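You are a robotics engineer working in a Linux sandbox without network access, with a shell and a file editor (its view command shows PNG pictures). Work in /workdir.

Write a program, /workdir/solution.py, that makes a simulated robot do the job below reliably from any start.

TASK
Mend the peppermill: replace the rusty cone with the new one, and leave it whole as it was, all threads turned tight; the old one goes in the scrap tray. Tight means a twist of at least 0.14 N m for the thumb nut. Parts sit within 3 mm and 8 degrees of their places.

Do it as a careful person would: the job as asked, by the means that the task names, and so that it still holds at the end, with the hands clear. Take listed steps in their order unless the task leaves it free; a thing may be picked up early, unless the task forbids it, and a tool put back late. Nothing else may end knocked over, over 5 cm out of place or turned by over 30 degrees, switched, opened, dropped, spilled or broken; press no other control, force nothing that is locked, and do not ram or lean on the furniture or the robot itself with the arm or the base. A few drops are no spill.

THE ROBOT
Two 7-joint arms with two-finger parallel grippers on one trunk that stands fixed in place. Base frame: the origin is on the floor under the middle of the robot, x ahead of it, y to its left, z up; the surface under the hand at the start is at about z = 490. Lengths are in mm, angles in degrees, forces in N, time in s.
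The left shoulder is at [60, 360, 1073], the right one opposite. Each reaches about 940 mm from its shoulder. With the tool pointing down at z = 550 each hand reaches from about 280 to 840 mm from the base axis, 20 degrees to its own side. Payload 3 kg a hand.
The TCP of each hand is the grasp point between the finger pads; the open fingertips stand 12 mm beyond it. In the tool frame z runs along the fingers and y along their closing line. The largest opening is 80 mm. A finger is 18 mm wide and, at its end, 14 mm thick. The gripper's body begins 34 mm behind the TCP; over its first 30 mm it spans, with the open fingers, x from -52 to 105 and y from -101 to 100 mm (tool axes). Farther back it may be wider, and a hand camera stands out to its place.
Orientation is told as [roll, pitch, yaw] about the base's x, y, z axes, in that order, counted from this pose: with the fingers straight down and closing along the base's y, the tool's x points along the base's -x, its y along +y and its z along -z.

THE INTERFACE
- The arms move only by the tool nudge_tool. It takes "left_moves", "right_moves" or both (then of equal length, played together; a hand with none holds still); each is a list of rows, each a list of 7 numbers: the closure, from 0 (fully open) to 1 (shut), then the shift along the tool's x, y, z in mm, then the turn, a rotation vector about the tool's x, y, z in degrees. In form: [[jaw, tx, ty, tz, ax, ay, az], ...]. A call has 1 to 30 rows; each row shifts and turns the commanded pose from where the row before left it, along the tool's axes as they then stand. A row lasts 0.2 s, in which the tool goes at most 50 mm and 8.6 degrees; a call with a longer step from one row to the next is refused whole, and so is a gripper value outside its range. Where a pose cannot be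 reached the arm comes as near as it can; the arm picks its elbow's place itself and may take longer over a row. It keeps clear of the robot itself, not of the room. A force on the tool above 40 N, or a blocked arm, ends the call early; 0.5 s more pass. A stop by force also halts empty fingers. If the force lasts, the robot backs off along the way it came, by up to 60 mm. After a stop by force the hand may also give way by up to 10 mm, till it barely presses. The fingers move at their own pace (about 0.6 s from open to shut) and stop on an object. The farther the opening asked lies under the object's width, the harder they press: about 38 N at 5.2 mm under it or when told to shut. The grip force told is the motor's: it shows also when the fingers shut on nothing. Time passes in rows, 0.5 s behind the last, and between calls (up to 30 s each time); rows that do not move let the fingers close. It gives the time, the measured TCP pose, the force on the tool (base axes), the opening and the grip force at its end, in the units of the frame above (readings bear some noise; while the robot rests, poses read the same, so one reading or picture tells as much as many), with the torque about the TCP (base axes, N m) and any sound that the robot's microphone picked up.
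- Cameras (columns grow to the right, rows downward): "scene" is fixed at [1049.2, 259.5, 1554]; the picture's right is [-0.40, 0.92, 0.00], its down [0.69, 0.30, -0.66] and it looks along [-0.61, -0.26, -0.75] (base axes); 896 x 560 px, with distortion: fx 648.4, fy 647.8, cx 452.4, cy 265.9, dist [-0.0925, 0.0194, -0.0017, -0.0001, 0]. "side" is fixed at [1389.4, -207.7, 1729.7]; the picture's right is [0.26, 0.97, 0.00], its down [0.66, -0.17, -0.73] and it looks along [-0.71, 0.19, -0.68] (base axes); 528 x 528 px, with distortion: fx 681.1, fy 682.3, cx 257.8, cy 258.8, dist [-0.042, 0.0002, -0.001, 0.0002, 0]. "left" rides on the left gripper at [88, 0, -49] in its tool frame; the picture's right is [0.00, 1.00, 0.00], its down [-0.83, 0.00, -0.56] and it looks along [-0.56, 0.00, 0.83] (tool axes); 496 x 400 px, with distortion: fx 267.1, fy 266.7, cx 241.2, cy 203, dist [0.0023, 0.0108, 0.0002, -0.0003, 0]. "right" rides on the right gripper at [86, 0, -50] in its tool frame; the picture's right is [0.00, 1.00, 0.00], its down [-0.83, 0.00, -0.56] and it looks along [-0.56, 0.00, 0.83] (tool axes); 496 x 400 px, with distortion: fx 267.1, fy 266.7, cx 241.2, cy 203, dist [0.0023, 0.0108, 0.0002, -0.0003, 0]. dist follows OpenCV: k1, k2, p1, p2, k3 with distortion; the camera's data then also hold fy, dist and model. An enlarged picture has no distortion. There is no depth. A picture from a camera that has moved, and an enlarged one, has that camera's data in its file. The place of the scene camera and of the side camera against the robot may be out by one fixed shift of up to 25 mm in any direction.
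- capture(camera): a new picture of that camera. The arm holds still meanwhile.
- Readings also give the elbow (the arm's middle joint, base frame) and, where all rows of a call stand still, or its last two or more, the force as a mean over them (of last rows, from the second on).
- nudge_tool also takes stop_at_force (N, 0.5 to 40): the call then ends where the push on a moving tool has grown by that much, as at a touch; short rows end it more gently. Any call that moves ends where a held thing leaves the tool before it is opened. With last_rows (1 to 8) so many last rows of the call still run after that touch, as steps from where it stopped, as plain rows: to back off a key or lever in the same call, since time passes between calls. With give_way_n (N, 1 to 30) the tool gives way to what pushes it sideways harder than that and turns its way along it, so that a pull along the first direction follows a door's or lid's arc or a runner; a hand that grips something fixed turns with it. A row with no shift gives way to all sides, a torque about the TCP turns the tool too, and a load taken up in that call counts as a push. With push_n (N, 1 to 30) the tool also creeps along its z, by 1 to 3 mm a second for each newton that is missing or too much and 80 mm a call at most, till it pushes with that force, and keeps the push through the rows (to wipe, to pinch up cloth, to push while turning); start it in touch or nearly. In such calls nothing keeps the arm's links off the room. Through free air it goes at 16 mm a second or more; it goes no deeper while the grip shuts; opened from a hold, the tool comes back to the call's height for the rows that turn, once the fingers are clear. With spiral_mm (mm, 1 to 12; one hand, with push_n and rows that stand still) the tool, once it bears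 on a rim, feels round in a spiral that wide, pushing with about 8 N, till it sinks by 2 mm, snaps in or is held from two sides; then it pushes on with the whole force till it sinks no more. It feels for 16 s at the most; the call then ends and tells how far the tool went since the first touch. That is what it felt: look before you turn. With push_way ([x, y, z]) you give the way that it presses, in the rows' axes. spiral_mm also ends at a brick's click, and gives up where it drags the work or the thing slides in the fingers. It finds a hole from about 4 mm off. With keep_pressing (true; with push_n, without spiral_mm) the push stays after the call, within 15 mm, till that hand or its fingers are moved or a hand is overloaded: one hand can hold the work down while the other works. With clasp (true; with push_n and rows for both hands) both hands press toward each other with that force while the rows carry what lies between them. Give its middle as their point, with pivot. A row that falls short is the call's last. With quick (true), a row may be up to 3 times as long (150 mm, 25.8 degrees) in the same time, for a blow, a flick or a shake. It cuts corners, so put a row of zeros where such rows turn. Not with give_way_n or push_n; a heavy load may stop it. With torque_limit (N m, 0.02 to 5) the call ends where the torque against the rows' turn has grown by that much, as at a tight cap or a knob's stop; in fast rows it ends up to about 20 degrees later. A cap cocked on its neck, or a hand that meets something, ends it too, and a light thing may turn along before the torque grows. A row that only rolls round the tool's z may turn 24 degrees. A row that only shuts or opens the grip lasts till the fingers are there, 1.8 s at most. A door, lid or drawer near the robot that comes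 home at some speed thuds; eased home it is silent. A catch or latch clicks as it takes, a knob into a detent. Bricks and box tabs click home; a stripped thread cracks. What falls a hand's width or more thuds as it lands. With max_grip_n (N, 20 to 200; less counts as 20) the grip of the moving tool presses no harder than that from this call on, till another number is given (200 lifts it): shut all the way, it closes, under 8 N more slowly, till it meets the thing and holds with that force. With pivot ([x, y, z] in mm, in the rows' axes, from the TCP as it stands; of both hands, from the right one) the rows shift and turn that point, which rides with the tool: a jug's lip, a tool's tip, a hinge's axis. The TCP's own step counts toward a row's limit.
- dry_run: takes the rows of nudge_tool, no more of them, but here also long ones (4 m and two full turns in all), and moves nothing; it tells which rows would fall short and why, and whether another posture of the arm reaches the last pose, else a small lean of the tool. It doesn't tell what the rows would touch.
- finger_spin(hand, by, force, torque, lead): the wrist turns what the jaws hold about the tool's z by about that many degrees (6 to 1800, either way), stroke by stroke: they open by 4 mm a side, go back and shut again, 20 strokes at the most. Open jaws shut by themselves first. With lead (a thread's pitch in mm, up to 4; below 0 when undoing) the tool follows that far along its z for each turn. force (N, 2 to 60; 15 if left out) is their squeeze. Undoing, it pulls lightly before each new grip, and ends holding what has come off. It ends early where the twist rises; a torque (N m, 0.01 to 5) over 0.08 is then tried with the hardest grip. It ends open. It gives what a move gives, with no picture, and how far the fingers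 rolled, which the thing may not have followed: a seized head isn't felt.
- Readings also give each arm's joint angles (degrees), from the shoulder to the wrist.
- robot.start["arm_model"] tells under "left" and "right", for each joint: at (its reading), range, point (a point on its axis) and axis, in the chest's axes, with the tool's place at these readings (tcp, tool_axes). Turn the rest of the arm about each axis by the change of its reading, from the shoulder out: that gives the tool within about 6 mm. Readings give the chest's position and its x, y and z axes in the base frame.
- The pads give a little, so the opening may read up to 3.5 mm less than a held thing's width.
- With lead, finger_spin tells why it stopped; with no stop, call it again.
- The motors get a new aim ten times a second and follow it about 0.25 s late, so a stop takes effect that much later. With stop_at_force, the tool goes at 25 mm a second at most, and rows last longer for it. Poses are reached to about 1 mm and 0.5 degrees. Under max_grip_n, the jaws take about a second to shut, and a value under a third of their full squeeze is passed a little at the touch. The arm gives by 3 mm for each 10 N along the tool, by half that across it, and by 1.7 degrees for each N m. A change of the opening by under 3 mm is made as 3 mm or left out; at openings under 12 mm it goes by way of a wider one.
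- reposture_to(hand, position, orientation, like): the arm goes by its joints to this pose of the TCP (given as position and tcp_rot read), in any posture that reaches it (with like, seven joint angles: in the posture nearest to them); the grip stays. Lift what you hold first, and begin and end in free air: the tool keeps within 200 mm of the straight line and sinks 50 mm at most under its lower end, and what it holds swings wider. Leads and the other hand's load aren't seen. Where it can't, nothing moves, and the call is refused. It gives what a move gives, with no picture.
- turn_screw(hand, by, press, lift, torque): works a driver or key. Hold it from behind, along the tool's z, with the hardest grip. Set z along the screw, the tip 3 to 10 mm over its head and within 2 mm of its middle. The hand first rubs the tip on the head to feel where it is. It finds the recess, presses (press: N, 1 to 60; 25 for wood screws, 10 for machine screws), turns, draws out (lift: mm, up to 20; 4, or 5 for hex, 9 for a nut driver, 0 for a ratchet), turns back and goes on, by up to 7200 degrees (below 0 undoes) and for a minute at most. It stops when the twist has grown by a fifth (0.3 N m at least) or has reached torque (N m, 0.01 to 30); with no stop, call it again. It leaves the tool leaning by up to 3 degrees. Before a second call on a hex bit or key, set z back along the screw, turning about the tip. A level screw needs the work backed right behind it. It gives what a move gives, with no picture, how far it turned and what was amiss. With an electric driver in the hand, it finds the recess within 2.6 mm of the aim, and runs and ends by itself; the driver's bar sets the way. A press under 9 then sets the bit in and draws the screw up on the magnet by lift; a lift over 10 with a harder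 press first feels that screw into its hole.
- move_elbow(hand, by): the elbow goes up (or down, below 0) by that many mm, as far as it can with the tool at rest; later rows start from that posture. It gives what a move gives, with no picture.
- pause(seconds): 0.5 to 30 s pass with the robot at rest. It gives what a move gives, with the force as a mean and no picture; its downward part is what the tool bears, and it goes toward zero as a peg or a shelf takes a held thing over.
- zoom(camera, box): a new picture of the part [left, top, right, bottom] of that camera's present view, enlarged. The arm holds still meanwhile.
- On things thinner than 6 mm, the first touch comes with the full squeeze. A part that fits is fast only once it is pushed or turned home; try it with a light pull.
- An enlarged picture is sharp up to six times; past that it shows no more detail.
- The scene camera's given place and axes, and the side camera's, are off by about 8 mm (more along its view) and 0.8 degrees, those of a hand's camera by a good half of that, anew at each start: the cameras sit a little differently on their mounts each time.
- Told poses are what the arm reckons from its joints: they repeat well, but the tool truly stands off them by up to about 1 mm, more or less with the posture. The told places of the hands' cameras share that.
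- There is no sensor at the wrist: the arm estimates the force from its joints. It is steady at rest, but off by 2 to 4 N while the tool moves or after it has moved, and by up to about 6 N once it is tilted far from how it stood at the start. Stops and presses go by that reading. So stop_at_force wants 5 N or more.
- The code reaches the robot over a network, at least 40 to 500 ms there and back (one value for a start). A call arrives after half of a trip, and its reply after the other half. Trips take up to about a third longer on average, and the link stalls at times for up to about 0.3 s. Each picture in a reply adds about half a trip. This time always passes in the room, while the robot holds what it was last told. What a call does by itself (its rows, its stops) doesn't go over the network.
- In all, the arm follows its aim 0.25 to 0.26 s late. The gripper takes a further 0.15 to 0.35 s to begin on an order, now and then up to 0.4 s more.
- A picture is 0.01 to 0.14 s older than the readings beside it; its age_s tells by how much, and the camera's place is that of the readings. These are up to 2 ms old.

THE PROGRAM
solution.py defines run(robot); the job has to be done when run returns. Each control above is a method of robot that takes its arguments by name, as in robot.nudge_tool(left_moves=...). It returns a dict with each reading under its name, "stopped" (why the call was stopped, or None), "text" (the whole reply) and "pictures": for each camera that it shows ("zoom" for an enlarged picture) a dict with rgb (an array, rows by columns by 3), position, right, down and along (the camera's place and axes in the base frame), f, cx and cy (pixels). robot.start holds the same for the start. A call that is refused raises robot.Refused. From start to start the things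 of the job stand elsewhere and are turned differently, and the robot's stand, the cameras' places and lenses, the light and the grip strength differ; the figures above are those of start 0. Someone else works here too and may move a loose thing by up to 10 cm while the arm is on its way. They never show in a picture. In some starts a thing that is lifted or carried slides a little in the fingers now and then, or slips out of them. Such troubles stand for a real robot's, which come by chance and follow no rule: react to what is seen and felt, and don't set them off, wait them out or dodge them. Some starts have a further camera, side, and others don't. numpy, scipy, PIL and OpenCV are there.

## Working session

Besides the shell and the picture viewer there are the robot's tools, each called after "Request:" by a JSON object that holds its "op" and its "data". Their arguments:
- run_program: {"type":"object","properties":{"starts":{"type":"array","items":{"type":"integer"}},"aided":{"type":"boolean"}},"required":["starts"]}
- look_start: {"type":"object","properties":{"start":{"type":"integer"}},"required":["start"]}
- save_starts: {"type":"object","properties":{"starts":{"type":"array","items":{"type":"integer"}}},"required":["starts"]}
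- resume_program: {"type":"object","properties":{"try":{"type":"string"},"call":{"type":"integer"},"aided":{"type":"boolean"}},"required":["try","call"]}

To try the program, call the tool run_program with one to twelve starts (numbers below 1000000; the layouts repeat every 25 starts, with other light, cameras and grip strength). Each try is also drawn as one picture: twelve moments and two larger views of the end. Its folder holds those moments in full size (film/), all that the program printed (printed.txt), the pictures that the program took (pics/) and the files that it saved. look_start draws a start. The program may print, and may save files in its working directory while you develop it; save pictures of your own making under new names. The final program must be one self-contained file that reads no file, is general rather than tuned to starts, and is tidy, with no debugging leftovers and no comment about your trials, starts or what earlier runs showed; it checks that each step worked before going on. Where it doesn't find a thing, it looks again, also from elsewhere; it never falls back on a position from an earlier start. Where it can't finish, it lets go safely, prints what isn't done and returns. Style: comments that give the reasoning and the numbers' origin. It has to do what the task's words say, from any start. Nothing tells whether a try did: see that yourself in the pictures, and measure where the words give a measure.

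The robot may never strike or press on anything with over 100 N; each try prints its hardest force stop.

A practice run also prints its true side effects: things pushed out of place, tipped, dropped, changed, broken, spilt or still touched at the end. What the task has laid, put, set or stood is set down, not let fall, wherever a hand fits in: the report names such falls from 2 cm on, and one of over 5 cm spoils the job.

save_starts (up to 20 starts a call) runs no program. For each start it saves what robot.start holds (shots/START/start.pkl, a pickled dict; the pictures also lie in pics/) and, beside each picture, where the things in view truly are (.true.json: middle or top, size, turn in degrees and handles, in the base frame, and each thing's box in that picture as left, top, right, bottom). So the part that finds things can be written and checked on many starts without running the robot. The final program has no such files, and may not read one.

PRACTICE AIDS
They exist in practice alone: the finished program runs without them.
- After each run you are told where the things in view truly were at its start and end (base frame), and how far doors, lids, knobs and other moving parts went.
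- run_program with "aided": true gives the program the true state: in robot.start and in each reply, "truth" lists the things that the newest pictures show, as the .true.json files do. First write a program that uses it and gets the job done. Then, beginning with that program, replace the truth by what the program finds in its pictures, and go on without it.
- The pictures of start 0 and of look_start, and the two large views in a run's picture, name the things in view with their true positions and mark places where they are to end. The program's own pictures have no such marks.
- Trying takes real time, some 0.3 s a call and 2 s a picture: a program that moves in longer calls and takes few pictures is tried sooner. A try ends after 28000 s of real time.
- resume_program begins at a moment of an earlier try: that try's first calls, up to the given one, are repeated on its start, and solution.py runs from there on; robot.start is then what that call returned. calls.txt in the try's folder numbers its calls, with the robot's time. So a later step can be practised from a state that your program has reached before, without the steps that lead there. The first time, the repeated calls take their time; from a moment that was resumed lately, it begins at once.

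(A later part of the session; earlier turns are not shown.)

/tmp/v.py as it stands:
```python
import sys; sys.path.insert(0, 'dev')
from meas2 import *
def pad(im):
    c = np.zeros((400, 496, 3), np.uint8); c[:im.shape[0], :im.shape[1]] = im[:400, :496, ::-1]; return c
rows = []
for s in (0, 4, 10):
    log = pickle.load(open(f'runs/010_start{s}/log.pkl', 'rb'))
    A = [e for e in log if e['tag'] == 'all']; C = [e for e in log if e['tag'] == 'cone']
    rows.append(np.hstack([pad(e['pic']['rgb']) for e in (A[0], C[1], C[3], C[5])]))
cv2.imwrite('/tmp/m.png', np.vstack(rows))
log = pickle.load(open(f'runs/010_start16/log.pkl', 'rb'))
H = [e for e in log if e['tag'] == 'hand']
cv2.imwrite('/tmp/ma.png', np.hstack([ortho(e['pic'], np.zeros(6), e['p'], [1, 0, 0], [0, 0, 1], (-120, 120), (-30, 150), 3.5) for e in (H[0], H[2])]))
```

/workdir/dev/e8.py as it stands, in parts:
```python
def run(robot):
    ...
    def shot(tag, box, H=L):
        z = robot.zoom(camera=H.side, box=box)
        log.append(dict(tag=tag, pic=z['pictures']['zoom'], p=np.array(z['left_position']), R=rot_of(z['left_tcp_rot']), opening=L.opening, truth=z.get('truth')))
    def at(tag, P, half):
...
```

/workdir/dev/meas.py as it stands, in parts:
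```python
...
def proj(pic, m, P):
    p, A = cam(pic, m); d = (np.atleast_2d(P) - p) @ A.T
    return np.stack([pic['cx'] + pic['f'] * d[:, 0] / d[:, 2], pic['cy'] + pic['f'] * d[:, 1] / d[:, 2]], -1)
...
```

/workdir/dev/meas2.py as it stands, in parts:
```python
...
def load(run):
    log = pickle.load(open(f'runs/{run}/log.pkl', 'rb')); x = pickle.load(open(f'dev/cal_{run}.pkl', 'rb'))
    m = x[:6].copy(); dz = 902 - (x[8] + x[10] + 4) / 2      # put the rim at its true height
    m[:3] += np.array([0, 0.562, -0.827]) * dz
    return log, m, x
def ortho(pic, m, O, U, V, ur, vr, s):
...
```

View /tmp/m.png

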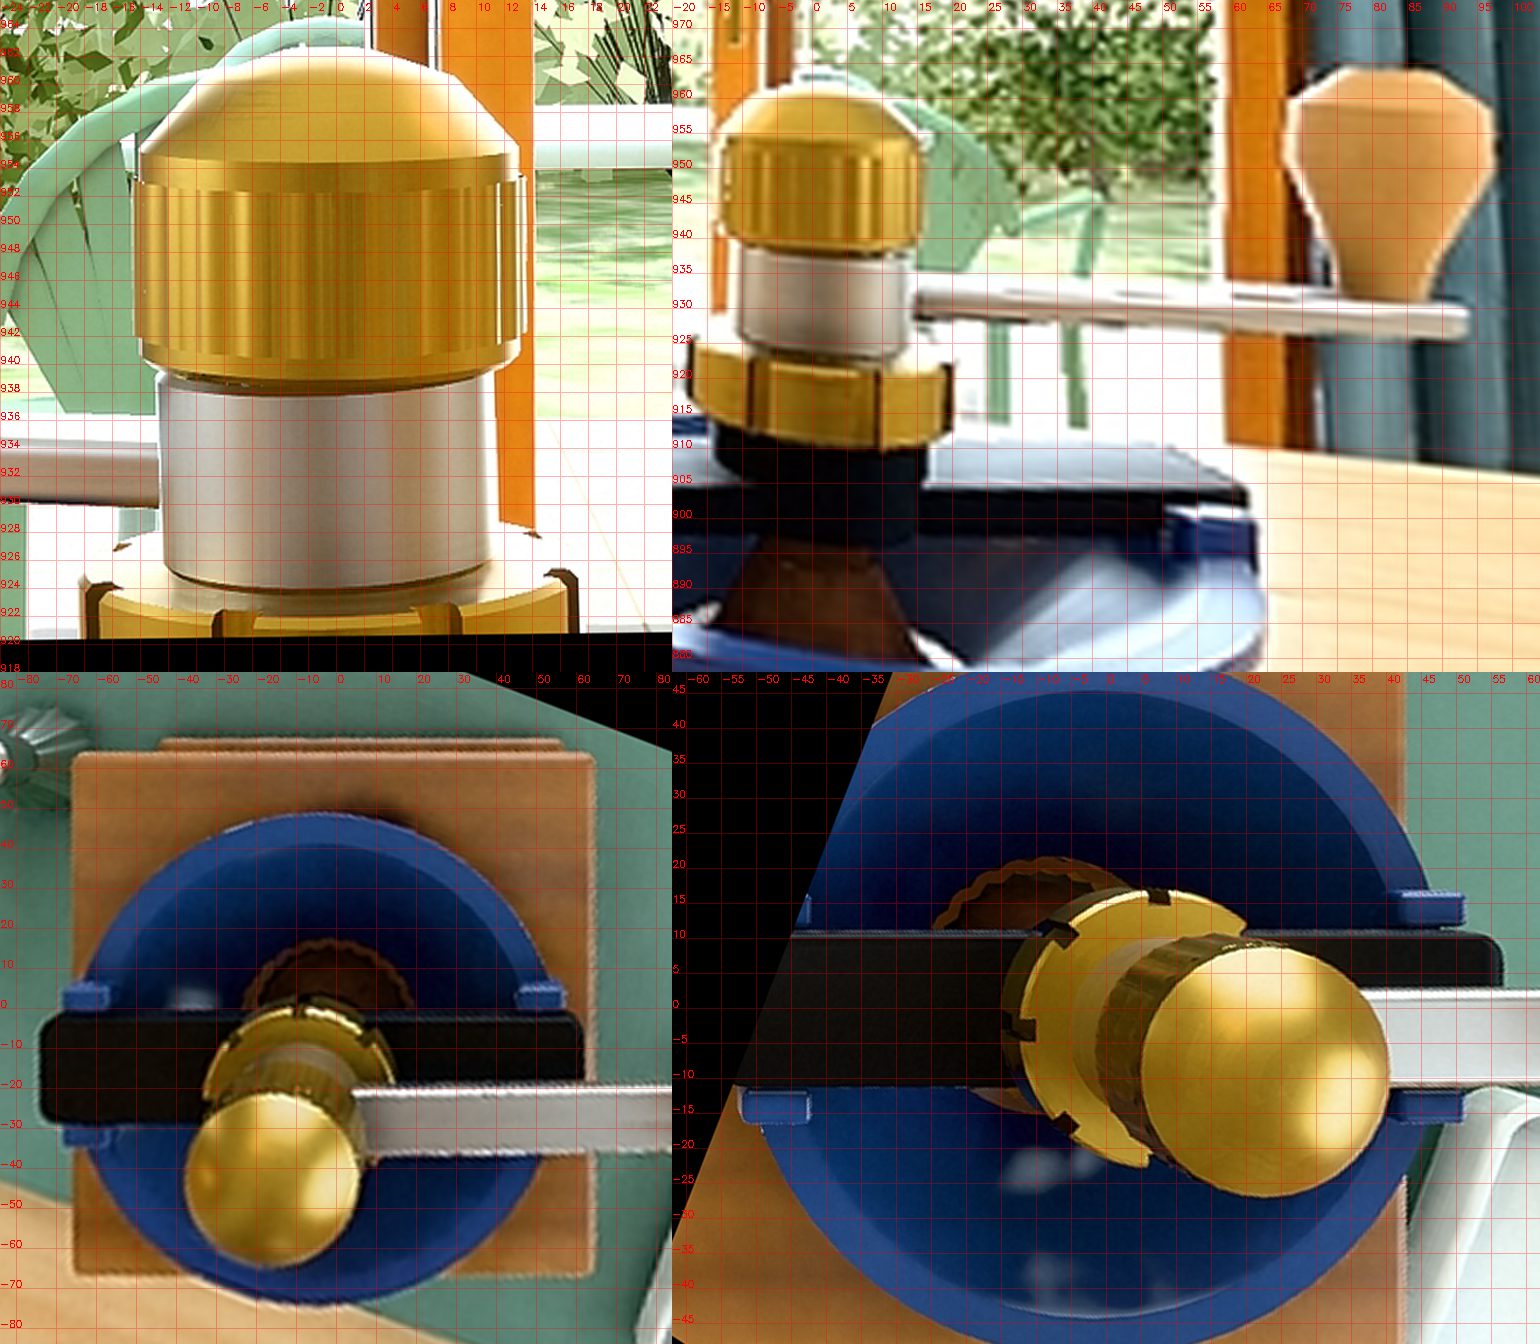

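View /tmp/ma.png

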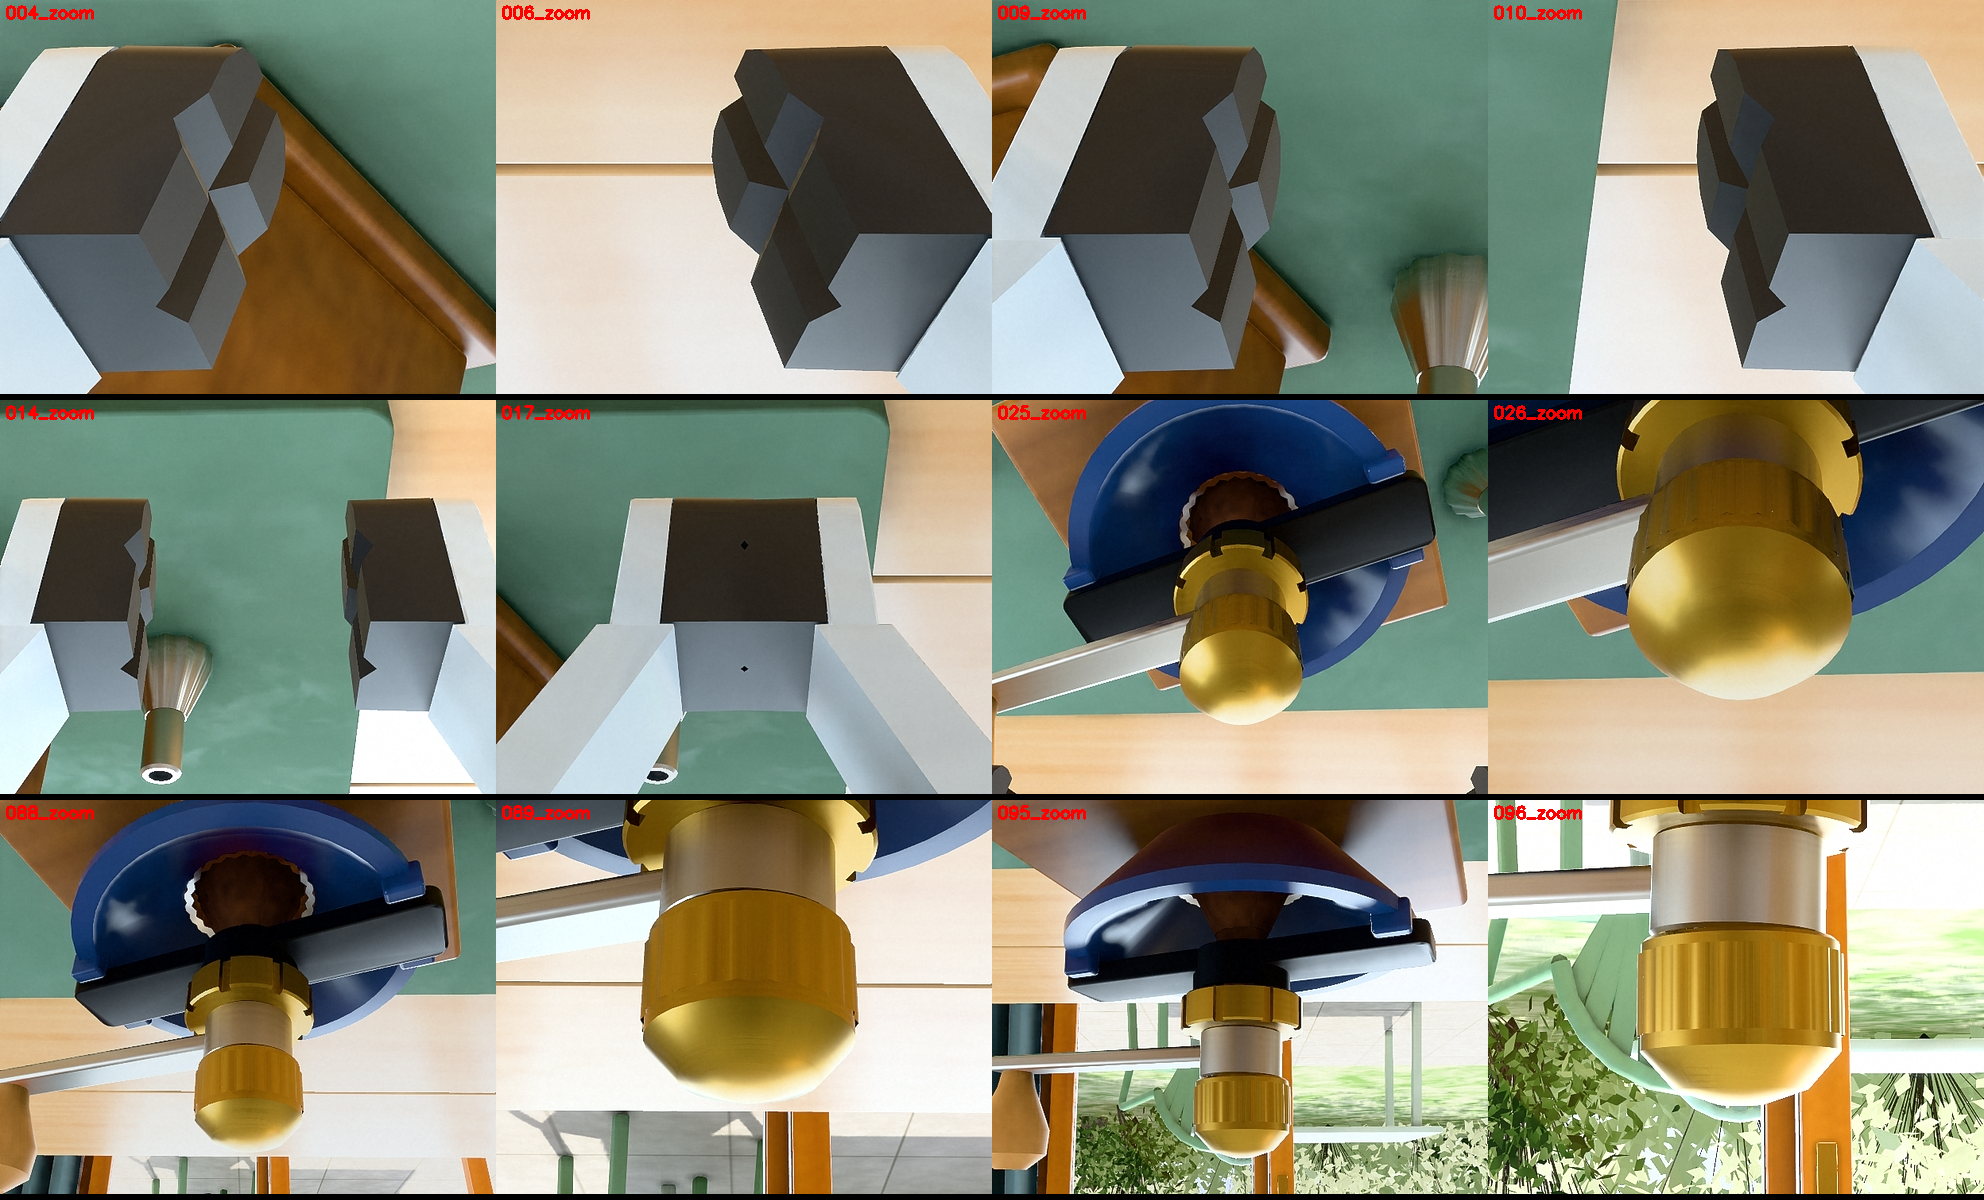

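```bash
cd /workdir && sed -i "s/p=np.array(z\['left_position'\]), R=rot_of(z\['left_tcp_rot'\])/p=L.p.copy(), R=L.R.copy()/" dev/e8.py && cat dev/base.py dev/e8.py > solution.py; sed -i 's/010_start/011_start/; s/start16/start0/' /tmp/v.py
```

```text
(no output)
```

Request:
{"op": "run_program", "data": {"starts": [0,4,10], "aided": true}}

```text
start 0: the program ran to its end; ended at 44 s after 28 calls; force stops 0; side effects: none; picture: runs/011_start0/film.png
truly, at the start (base frame, mm): peppermill middle [718.0, 46.0, 866.0], turned -69.0 degrees; new cone middle [739.0, 168.0, 806.0], turned -175.0 degrees; mill bridge middle [722.0, 48.0, 908.0], turned -69.0 degrees; setting wheel middle [722.0, 48.0, 921.0], turned -69.0 degrees; mill crank middle [736.0, 10.0, 946.0], turned -69.0 degrees; thumb nut middle [722.0, 48.0, 951.0], turned -69.0 degrees; rusty cone middle [722.0, 48.0, 894.0], turned -69.0 degrees; scrap tray top [683.0, -125.0, 788.0], turned -89.0 degrees; scrap tray middle [683.0, -125.0, 795.0], turned -89.0 degrees
truly, at the end (base frame, mm): peppermill middle [718.0, 46.0, 866.0], turned -69.0 degrees; new cone middle [739.0, 168.0, 806.0], turned -175.0 degrees; mill bridge middle [722.0, 48.0, 908.0], turned -69.0 degrees; setting wheel middle [722.0, 48.0, 921.0], turned -69.0 degrees; mill crank middle [736.0, 10.0, 946.0], turned -69.0 degrees; thumb nut middle [722.0, 48.0, 951.0], turned -69.0 degrees; rusty cone middle [722.0, 48.0, 894.0], turned -69.0 degrees; scrap tray top [683.0, -125.0, 788.0], turned -89.0 degrees; green work board middle [754.0, 35.0, 777.0], turned -89.0 degrees; scrap tray middle [683.0, -125.0, 795.0], turned -89.0 degrees
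right t 3.5 p [ 449.7 -249.9 1049.7] rot [-0.5, -56.2, 90.6] F [ 0.1  2.  -0.4] T [-0.2   0.14  0.11] open 80.1 grip 0.0 stopped None []

start 4: the program ran to its end; ended at 32 s after 28 calls; force stops 0; side effects: none; picture: runs/011_start4/film.png
truly, at the start (base frame, mm): peppermill middle [792.0, 163.0, 866.0], turned -89.0 degrees; new cone middle [829.0, 389.0, 782.0], turned -2.0 degrees; mill bridge middle [796.0, 164.0, 908.0], turned -89.0 degrees; setting wheel middle [796.0, 164.0, 921.0], turned -89.0 degrees; mill crank middle [797.0, 123.0, 945.0], turned -89.0 degrees; thumb nut middle [796.0, 164.0, 951.0], turned -89.0 degrees; rusty cone middle [796.0, 164.0, 894.0], turned -89.0 degrees; scrap tray top [775.0, -28.0, 788.0], turned -90.0 degrees; scrap tray middle [775.0, -28.0, 795.0], turned -90.0 degrees
truly, at the end (base frame, mm): peppermill middle [792.0, 163.0, 866.0], turned -89.0 degrees; new cone middle [829.0, 389.0, 782.0], turned -2.0 degrees; mill bridge middle [796.0, 164.0, 908.0], turned -89.0 degrees; setting wheel middle [796.0, 164.0, 921.0], turned -89.0 degrees; mill crank middle [797.0, 123.0, 945.0], turned -89.0 degrees; thumb nut middle [796.0, 164.0, 951.0], turned -89.0 degrees; rusty cone middle [796.0, 164.0, 894.0], turned -89.0 degrees; scrap tray top [775.0, -28.0, 788.0], turned -90.0 degrees; dining table middle [901.0, 630.0, 385.0], turned 180.0 degrees; green work board middle [850.0, 130.0, 777.0], turned -90.0 degrees; flat serving dish middle [950.0, 750.0, 781.0], turned 180.0 degrees
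right t 3.2 p [ 450.1 -249.5 1050.1] rot [-0.5, -56.4, 90.2] F [-0.8 -2.4  1.7] T [-0.01  0.03 -0.31] open 80.1 grip 0.0 stopped None []

start 10: the program ran to its end; ended at 31 s after 28 calls; force stops 0; side effects: none; picture: runs/011_start10/film.png
truly, at the start (base frame, mm): peppermill middle [731.0, 78.0, 866.0], turned -92.0 degrees; new cone middle [741.0, 366.0, 782.0], turned 141.0 degrees; mill bridge middle [736.0, 78.0, 908.0], turned -92.0 degrees; setting wheel middle [736.0, 78.0, 921.0], turned -92.0 degrees; mill crank middle [734.0, 38.0, 946.0], turned -92.0 degrees; thumb nut middle [736.0, 78.0, 951.0], turned -92.0 degrees; rusty cone middle [736.0, 78.0, 894.0], turned -92.0 degrees; scrap tray top [678.0, -46.0, 788.0], turned -92.0 degrees; scrap tray middle [678.0, -46.0, 795.0], turned -92.0 degrees
truly, at the end (base frame, mm): peppermill middle [731.0, 78.0, 866.0], turned -92.0 degrees; new cone middle [741.0, 366.0, 782.0], turned 141.0 degrees; mill bridge middle [736.0, 78.0, 908.0], turned -92.0 degrees; setting wheel middle [736.0, 78.0, 921.0], turned -92.0 degrees; mill crank middle [734.0, 38.0, 946.0], turned -92.0 degrees; thumb nut middle [736.0, 78.0, 951.0], turned -92.0 degrees; rusty cone middle [736.0, 78.0, 894.0], turned -92.0 degrees; scrap tray top [678.0, -46.0, 788.0], turned -92.0 degrees; dining table middle [801.0, 630.0, 385.0], turned 180.0 degrees; green work board middle [759.0, 109.0, 777.0], turned -92.0 degrees; flat serving dish middle [850.0, 750.0, 781.0], turned 180.0 degrees
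right t 3.2 p [ 450.1 -250.2 1050.3] rot [-0.5, -56.1, 90.6] F [ 0.6 -0.5  0.6] T [-0.09 -0.08  0.3 ] open 80.0 grip 0.1 stopped None []
```

```bash
cd /workdir; python3 /tmp/v.py && echo ok
```

```text
ok
```

View /tmp/m.png

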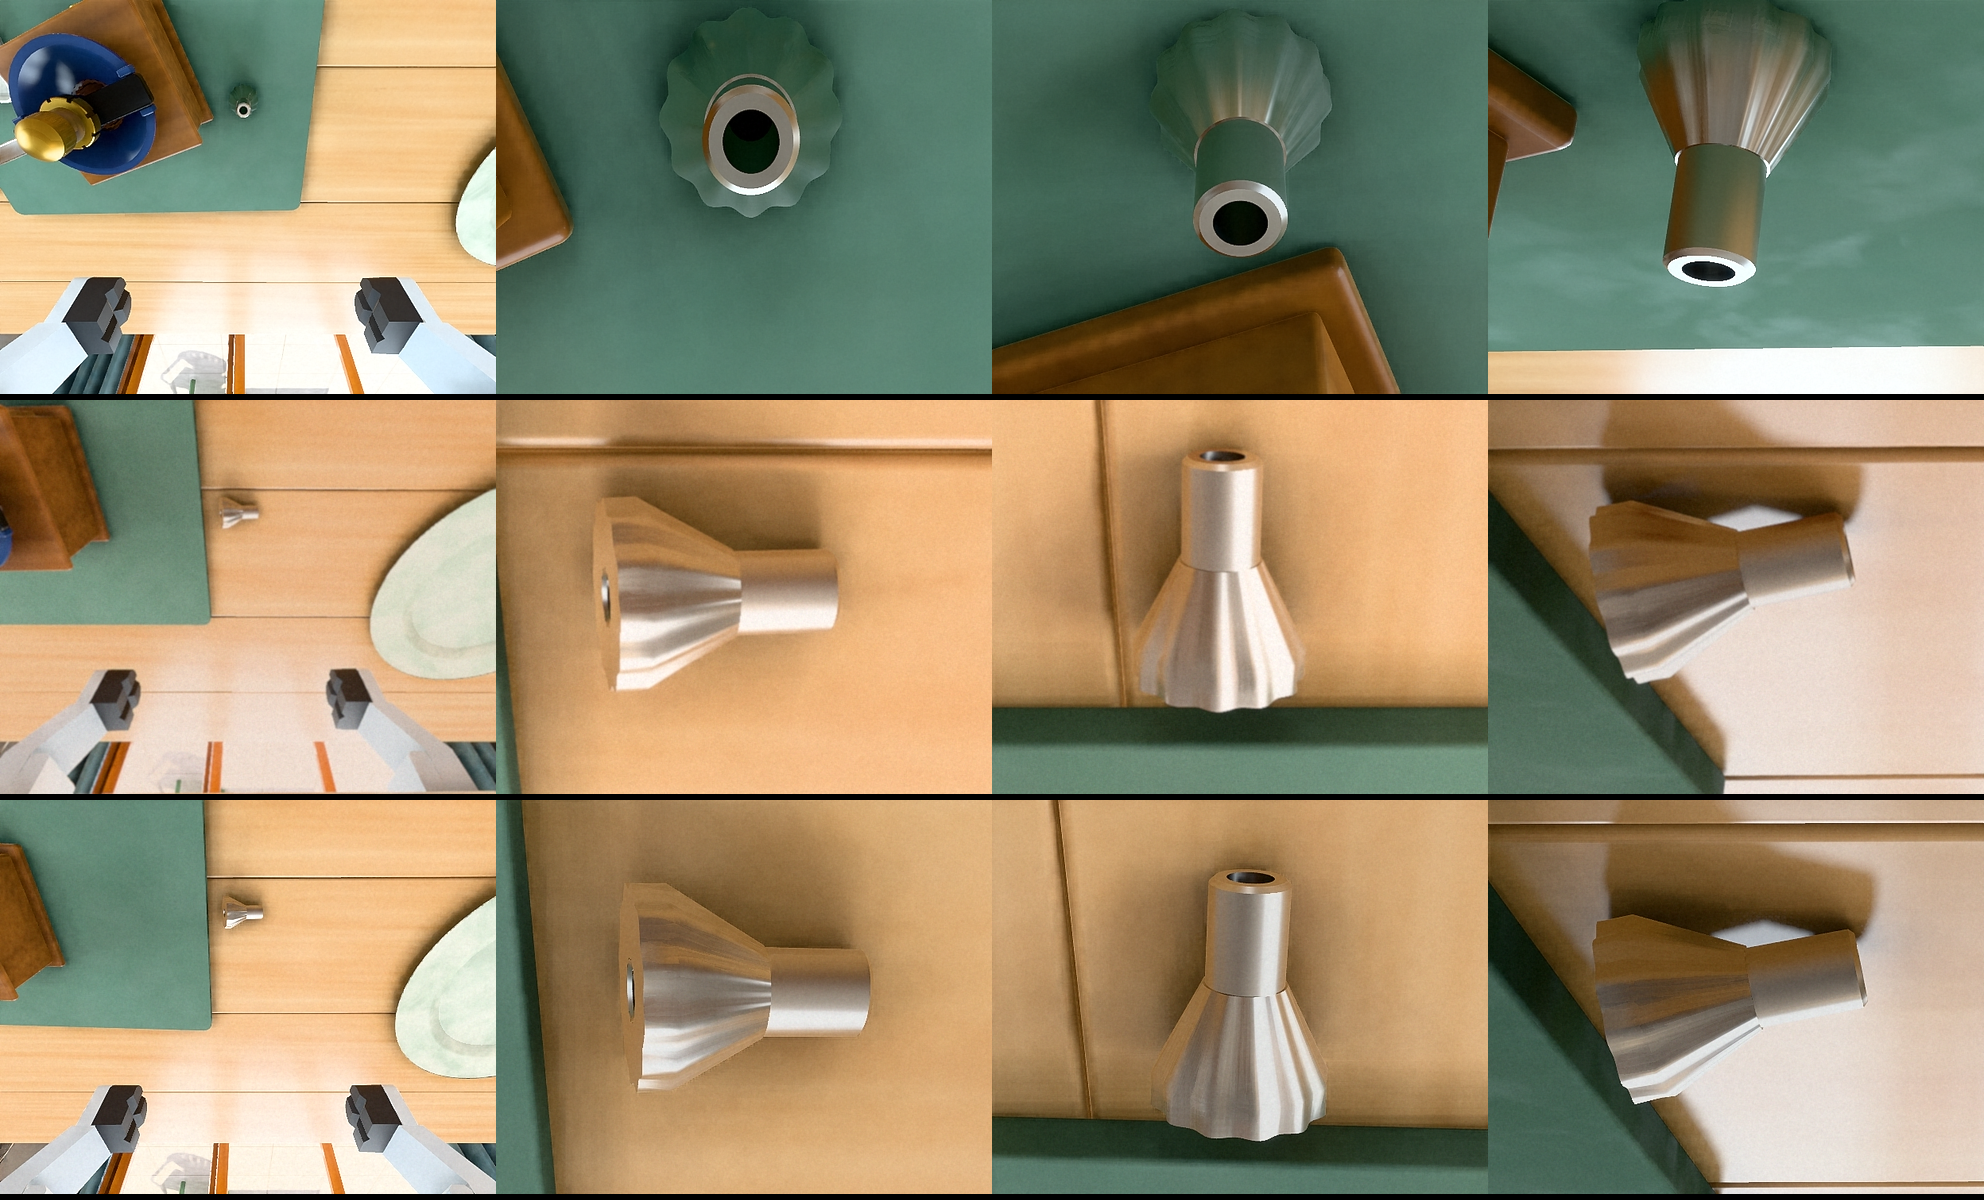

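View /tmp/ma.png

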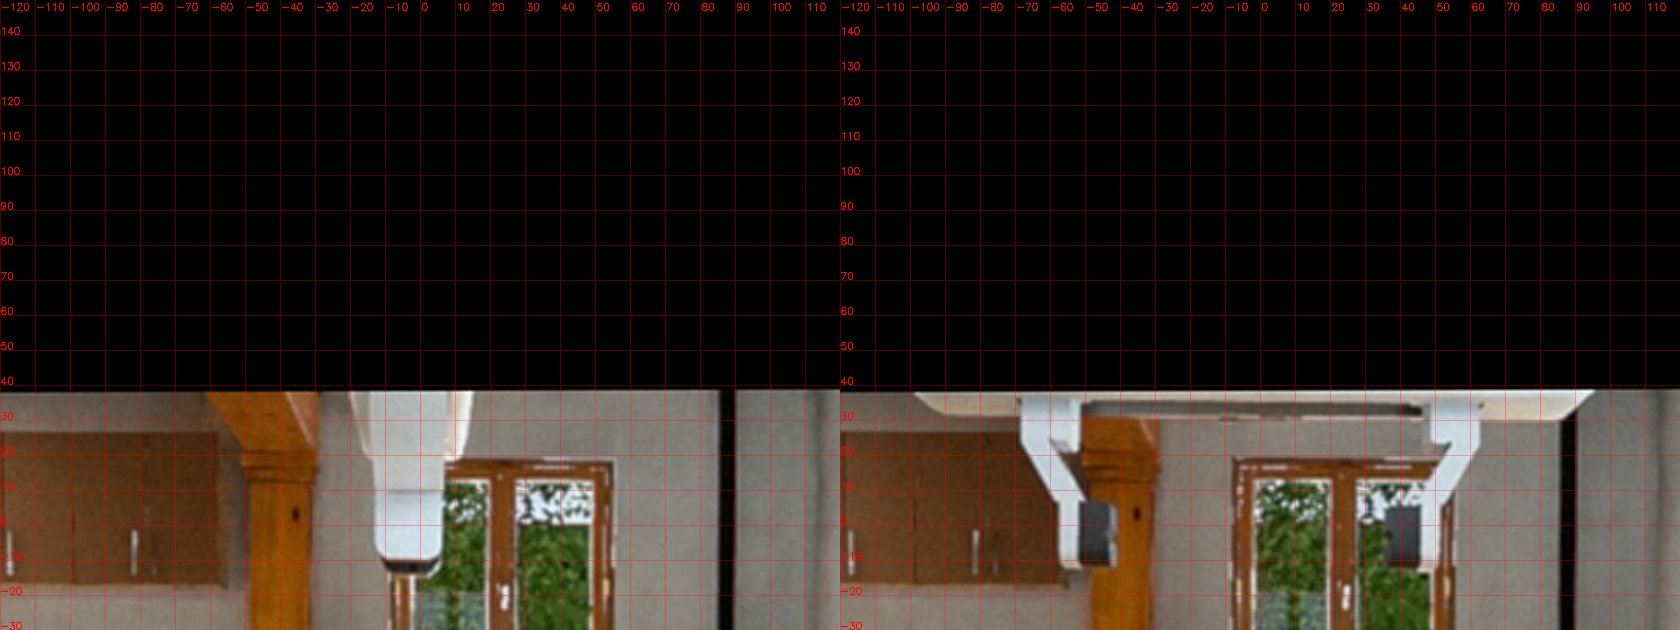

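```bash
cd /workdir && cat > dev/meas3.py <<'E'
import sys, json; sys.path.insert(0, 'dev')
from meas2 import *
def pic(run, n):
    j = json.load(open(f'runs/{run}/pics/{n}_zoom.json')); j = {k: np.array(v) if isinstance(v, list) else v for k, v in j.items()}
    j['rgb'] = cv2.imread(f'runs/{run}/pics/{n}_zoom.png')[:, :, ::-1]; return j
log, m, x = load('009_start0')
def radial(p, c, z, rmax):
    g = np.log(cv2.GaussianBlur(p['rgb'].astype(np.float32), (0, 0), 0.7) + 20)
    r = np.arange(1, rmax, 0.05); a = np.radians(np.arange(0, 360, 4.))
    def prof(c):
        P = np.stack([c[0] + r[None] * np.cos(a)[:, None], c[1] + r[None] * np.sin(a)[:, None], np.full((len(a), len(r)), z)], -1)
        uv = proj(p, m, P.reshape(-1, 3)).reshape(len(a), len(r), 2).astype(np.float32)
        v = cv2.remap(g, uv[..., 0], uv[..., 1], cv2.INTER_LINEAR)
        return np.minimum(np.linalg.norm(np.gradient(v, axis=1), axis=-1), 0.06).mean(0)
    c = np.array(c, float)
    for st in (0.5, 0.15, 0.05):
        G = [c + st * np.array([i, j]) for i in range(-4, 5) for j in range(-4, 5)]
        c = max(G, key=lambda q: (prof(q) ** 3).sum())
    d = prof(c); k = [i for i in range(3, len(r) - 3) if d[i] == d[i - 3:i + 4].max() and d[i] > 0.008]
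    print('centre', c.round(2), 'peaks', [(round(float(r[i]), 2), round(float(d[i]), 3)) for i in k])
print('wheel'); radial(pic('005_start0', '094'), [520, 130], 780, 19); radial(pic('005_start0', '080'), [719.5, 50.5], 926, 19)
print('bridge'); radial(pic('005_start0', '113'), [520.5, 30], 783, 16)
print('hub'); radial(pic('005_start0', '074'), [521, 220], 785, 13); radial(pic('005_start0', '060'), [720, 50], 940, 13)
print('tip'); radial(pic('005_start0', '118'), [719, 50], 948, 5)
C = [e for e in pickle.load(open('runs/011_start0/log.pkl', 'rb')) if e['tag'] == 'cone']
print('cone'); [radial(C[i]['pic'], [739, 168], 828, 8.5) for i in (1, 2, 4)]
radial(C[1]['pic'], [739, 168], 788, 19)
a = ortho(C[5]['pic'], m, [739, 168, 784], [0, 1, 0], [0, 0, 1], (-20, 20), (-8, 48), 12)
b = ortho(pic('005_start0', '118'), m, [719, 50, 0], [0, 1, 0], [0, 0, 1], (-20, 20), (900, 956), 12)
T = [e for e in log if e['tag'] == 'all'][6]
c = ortho(T['pic'], m, [683, -125, 806], [1, 0, 0], [0, 1, 0], (-70, 70), (-84, 84), 4)
cv2.imwrite('/tmp/m.png', np.hstack([a, b, c]))
E
python3 dev/meas3.py
```

```text
wheel
centre [519.  130.2] peaks [(3.45, 0.014), (4.3, 0.059), (5.7, 0.021), (16.8, 0.022), (17.75, 0.036)]
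centre [719.05  50.7 ] peaks [(1.6, 0.013), (2.75, 0.016), (3.55, 0.021), (4.7, 0.034), (5.2, 0.051), (5.95, 0.01), (6.4, 0.01), (16.2, 0.015), (17.45, 0.045), (17.9, 0.041)]
bridge
centre [520.75  29.95] peaks [(1.4, 0.008), (1.95, 0.009), (2.3, 0.009), (3.3, 0.009), (3.55, 0.009), (4.3, 0.011), (4.65, 0.009), (4.95, 0.009), (5.2, 0.009), (5.55, 0.008), (6.2, 0.009), (7.25, 0.015), (9.2, 0.056), (13.9, 0.055), (14.95, 0.023), (15.75, 0.012)]
hub
centre [519.75 219.75] peaks [(3.05, 0.01), (3.7, 0.012), (4.4, 0.054), (6.35, 0.012), (11.35, 0.018), (12.1, 0.02)]
centre [720.5  49.4] peaks [(3.5, 0.027), (4.15, 0.022), (5.1, 0.033), (11.4, 0.027), (12.25, 0.036)]
tip
centre [717.35  50.2 ] peaks [(1.5, 0.021), (2.1, 0.01), (3.9, 0.037)]
cone
centre [738.65 168.85] peaks [(1.25, 0.01), (1.5, 0.009), (1.8, 0.009), (2.0, 0.01), (2.2, 0.01), (2.55, 0.009), (2.85, 0.011), (3.4, 0.01), (4.15, 0.06), (4.2, 0.06), (4.25, 0.06), (4.3, 0.06), (4.35, 0.06), (4.4, 0.06), (4.45, 0.06), (6.5, 0.049), (7.55, 0.059), (8.25, 0.018)]
centre [738.85 168.25] peaks [(1.2, 0.011), (1.6, 0.01), (2.3, 0.009), (2.6, 0.01), (3.15, 0.01), (4.05, 0.06), (4.1, 0.06), (4.15, 0.06), (4.2, 0.06), (4.25, 0.06), (4.3, 0.06), (4.35, 0.06), (4.4, 0.06), (4.45, 0.06), (6.45, 0.058), (7.15, 0.027), (7.4, 0.026), (7.8, 0.029)]
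centre [738.75 168.2 ] peaks [(1.65, 0.012), (2.35, 0.01), (3.5, 0.019), (4.15, 0.06), (4.2, 0.06), (4.25, 0.06), (4.3, 0.06), (4.35, 0.06), (4.4, 0.06), (4.45, 0.06), (6.55, 0.048), (7.35, 0.016)]
centre [740.05 169.  ] peaks [(2.85, 0.036), (4.7, 0.01), (5.55, 0.014), (6.3, 0.015), (6.9, 0.026), (8.0, 0.04), (8.65, 0.034), (9.8, 0.01), (10.0, 0.009), (10.75, 0.015), (11.85, 0.013), (15.05, 0.009), (15.25, 0.01), (16.2, 0.014), (16.65, 0.011), (17.3, 0.011), (17.75, 0.011), (18.2, 0.01)]
```

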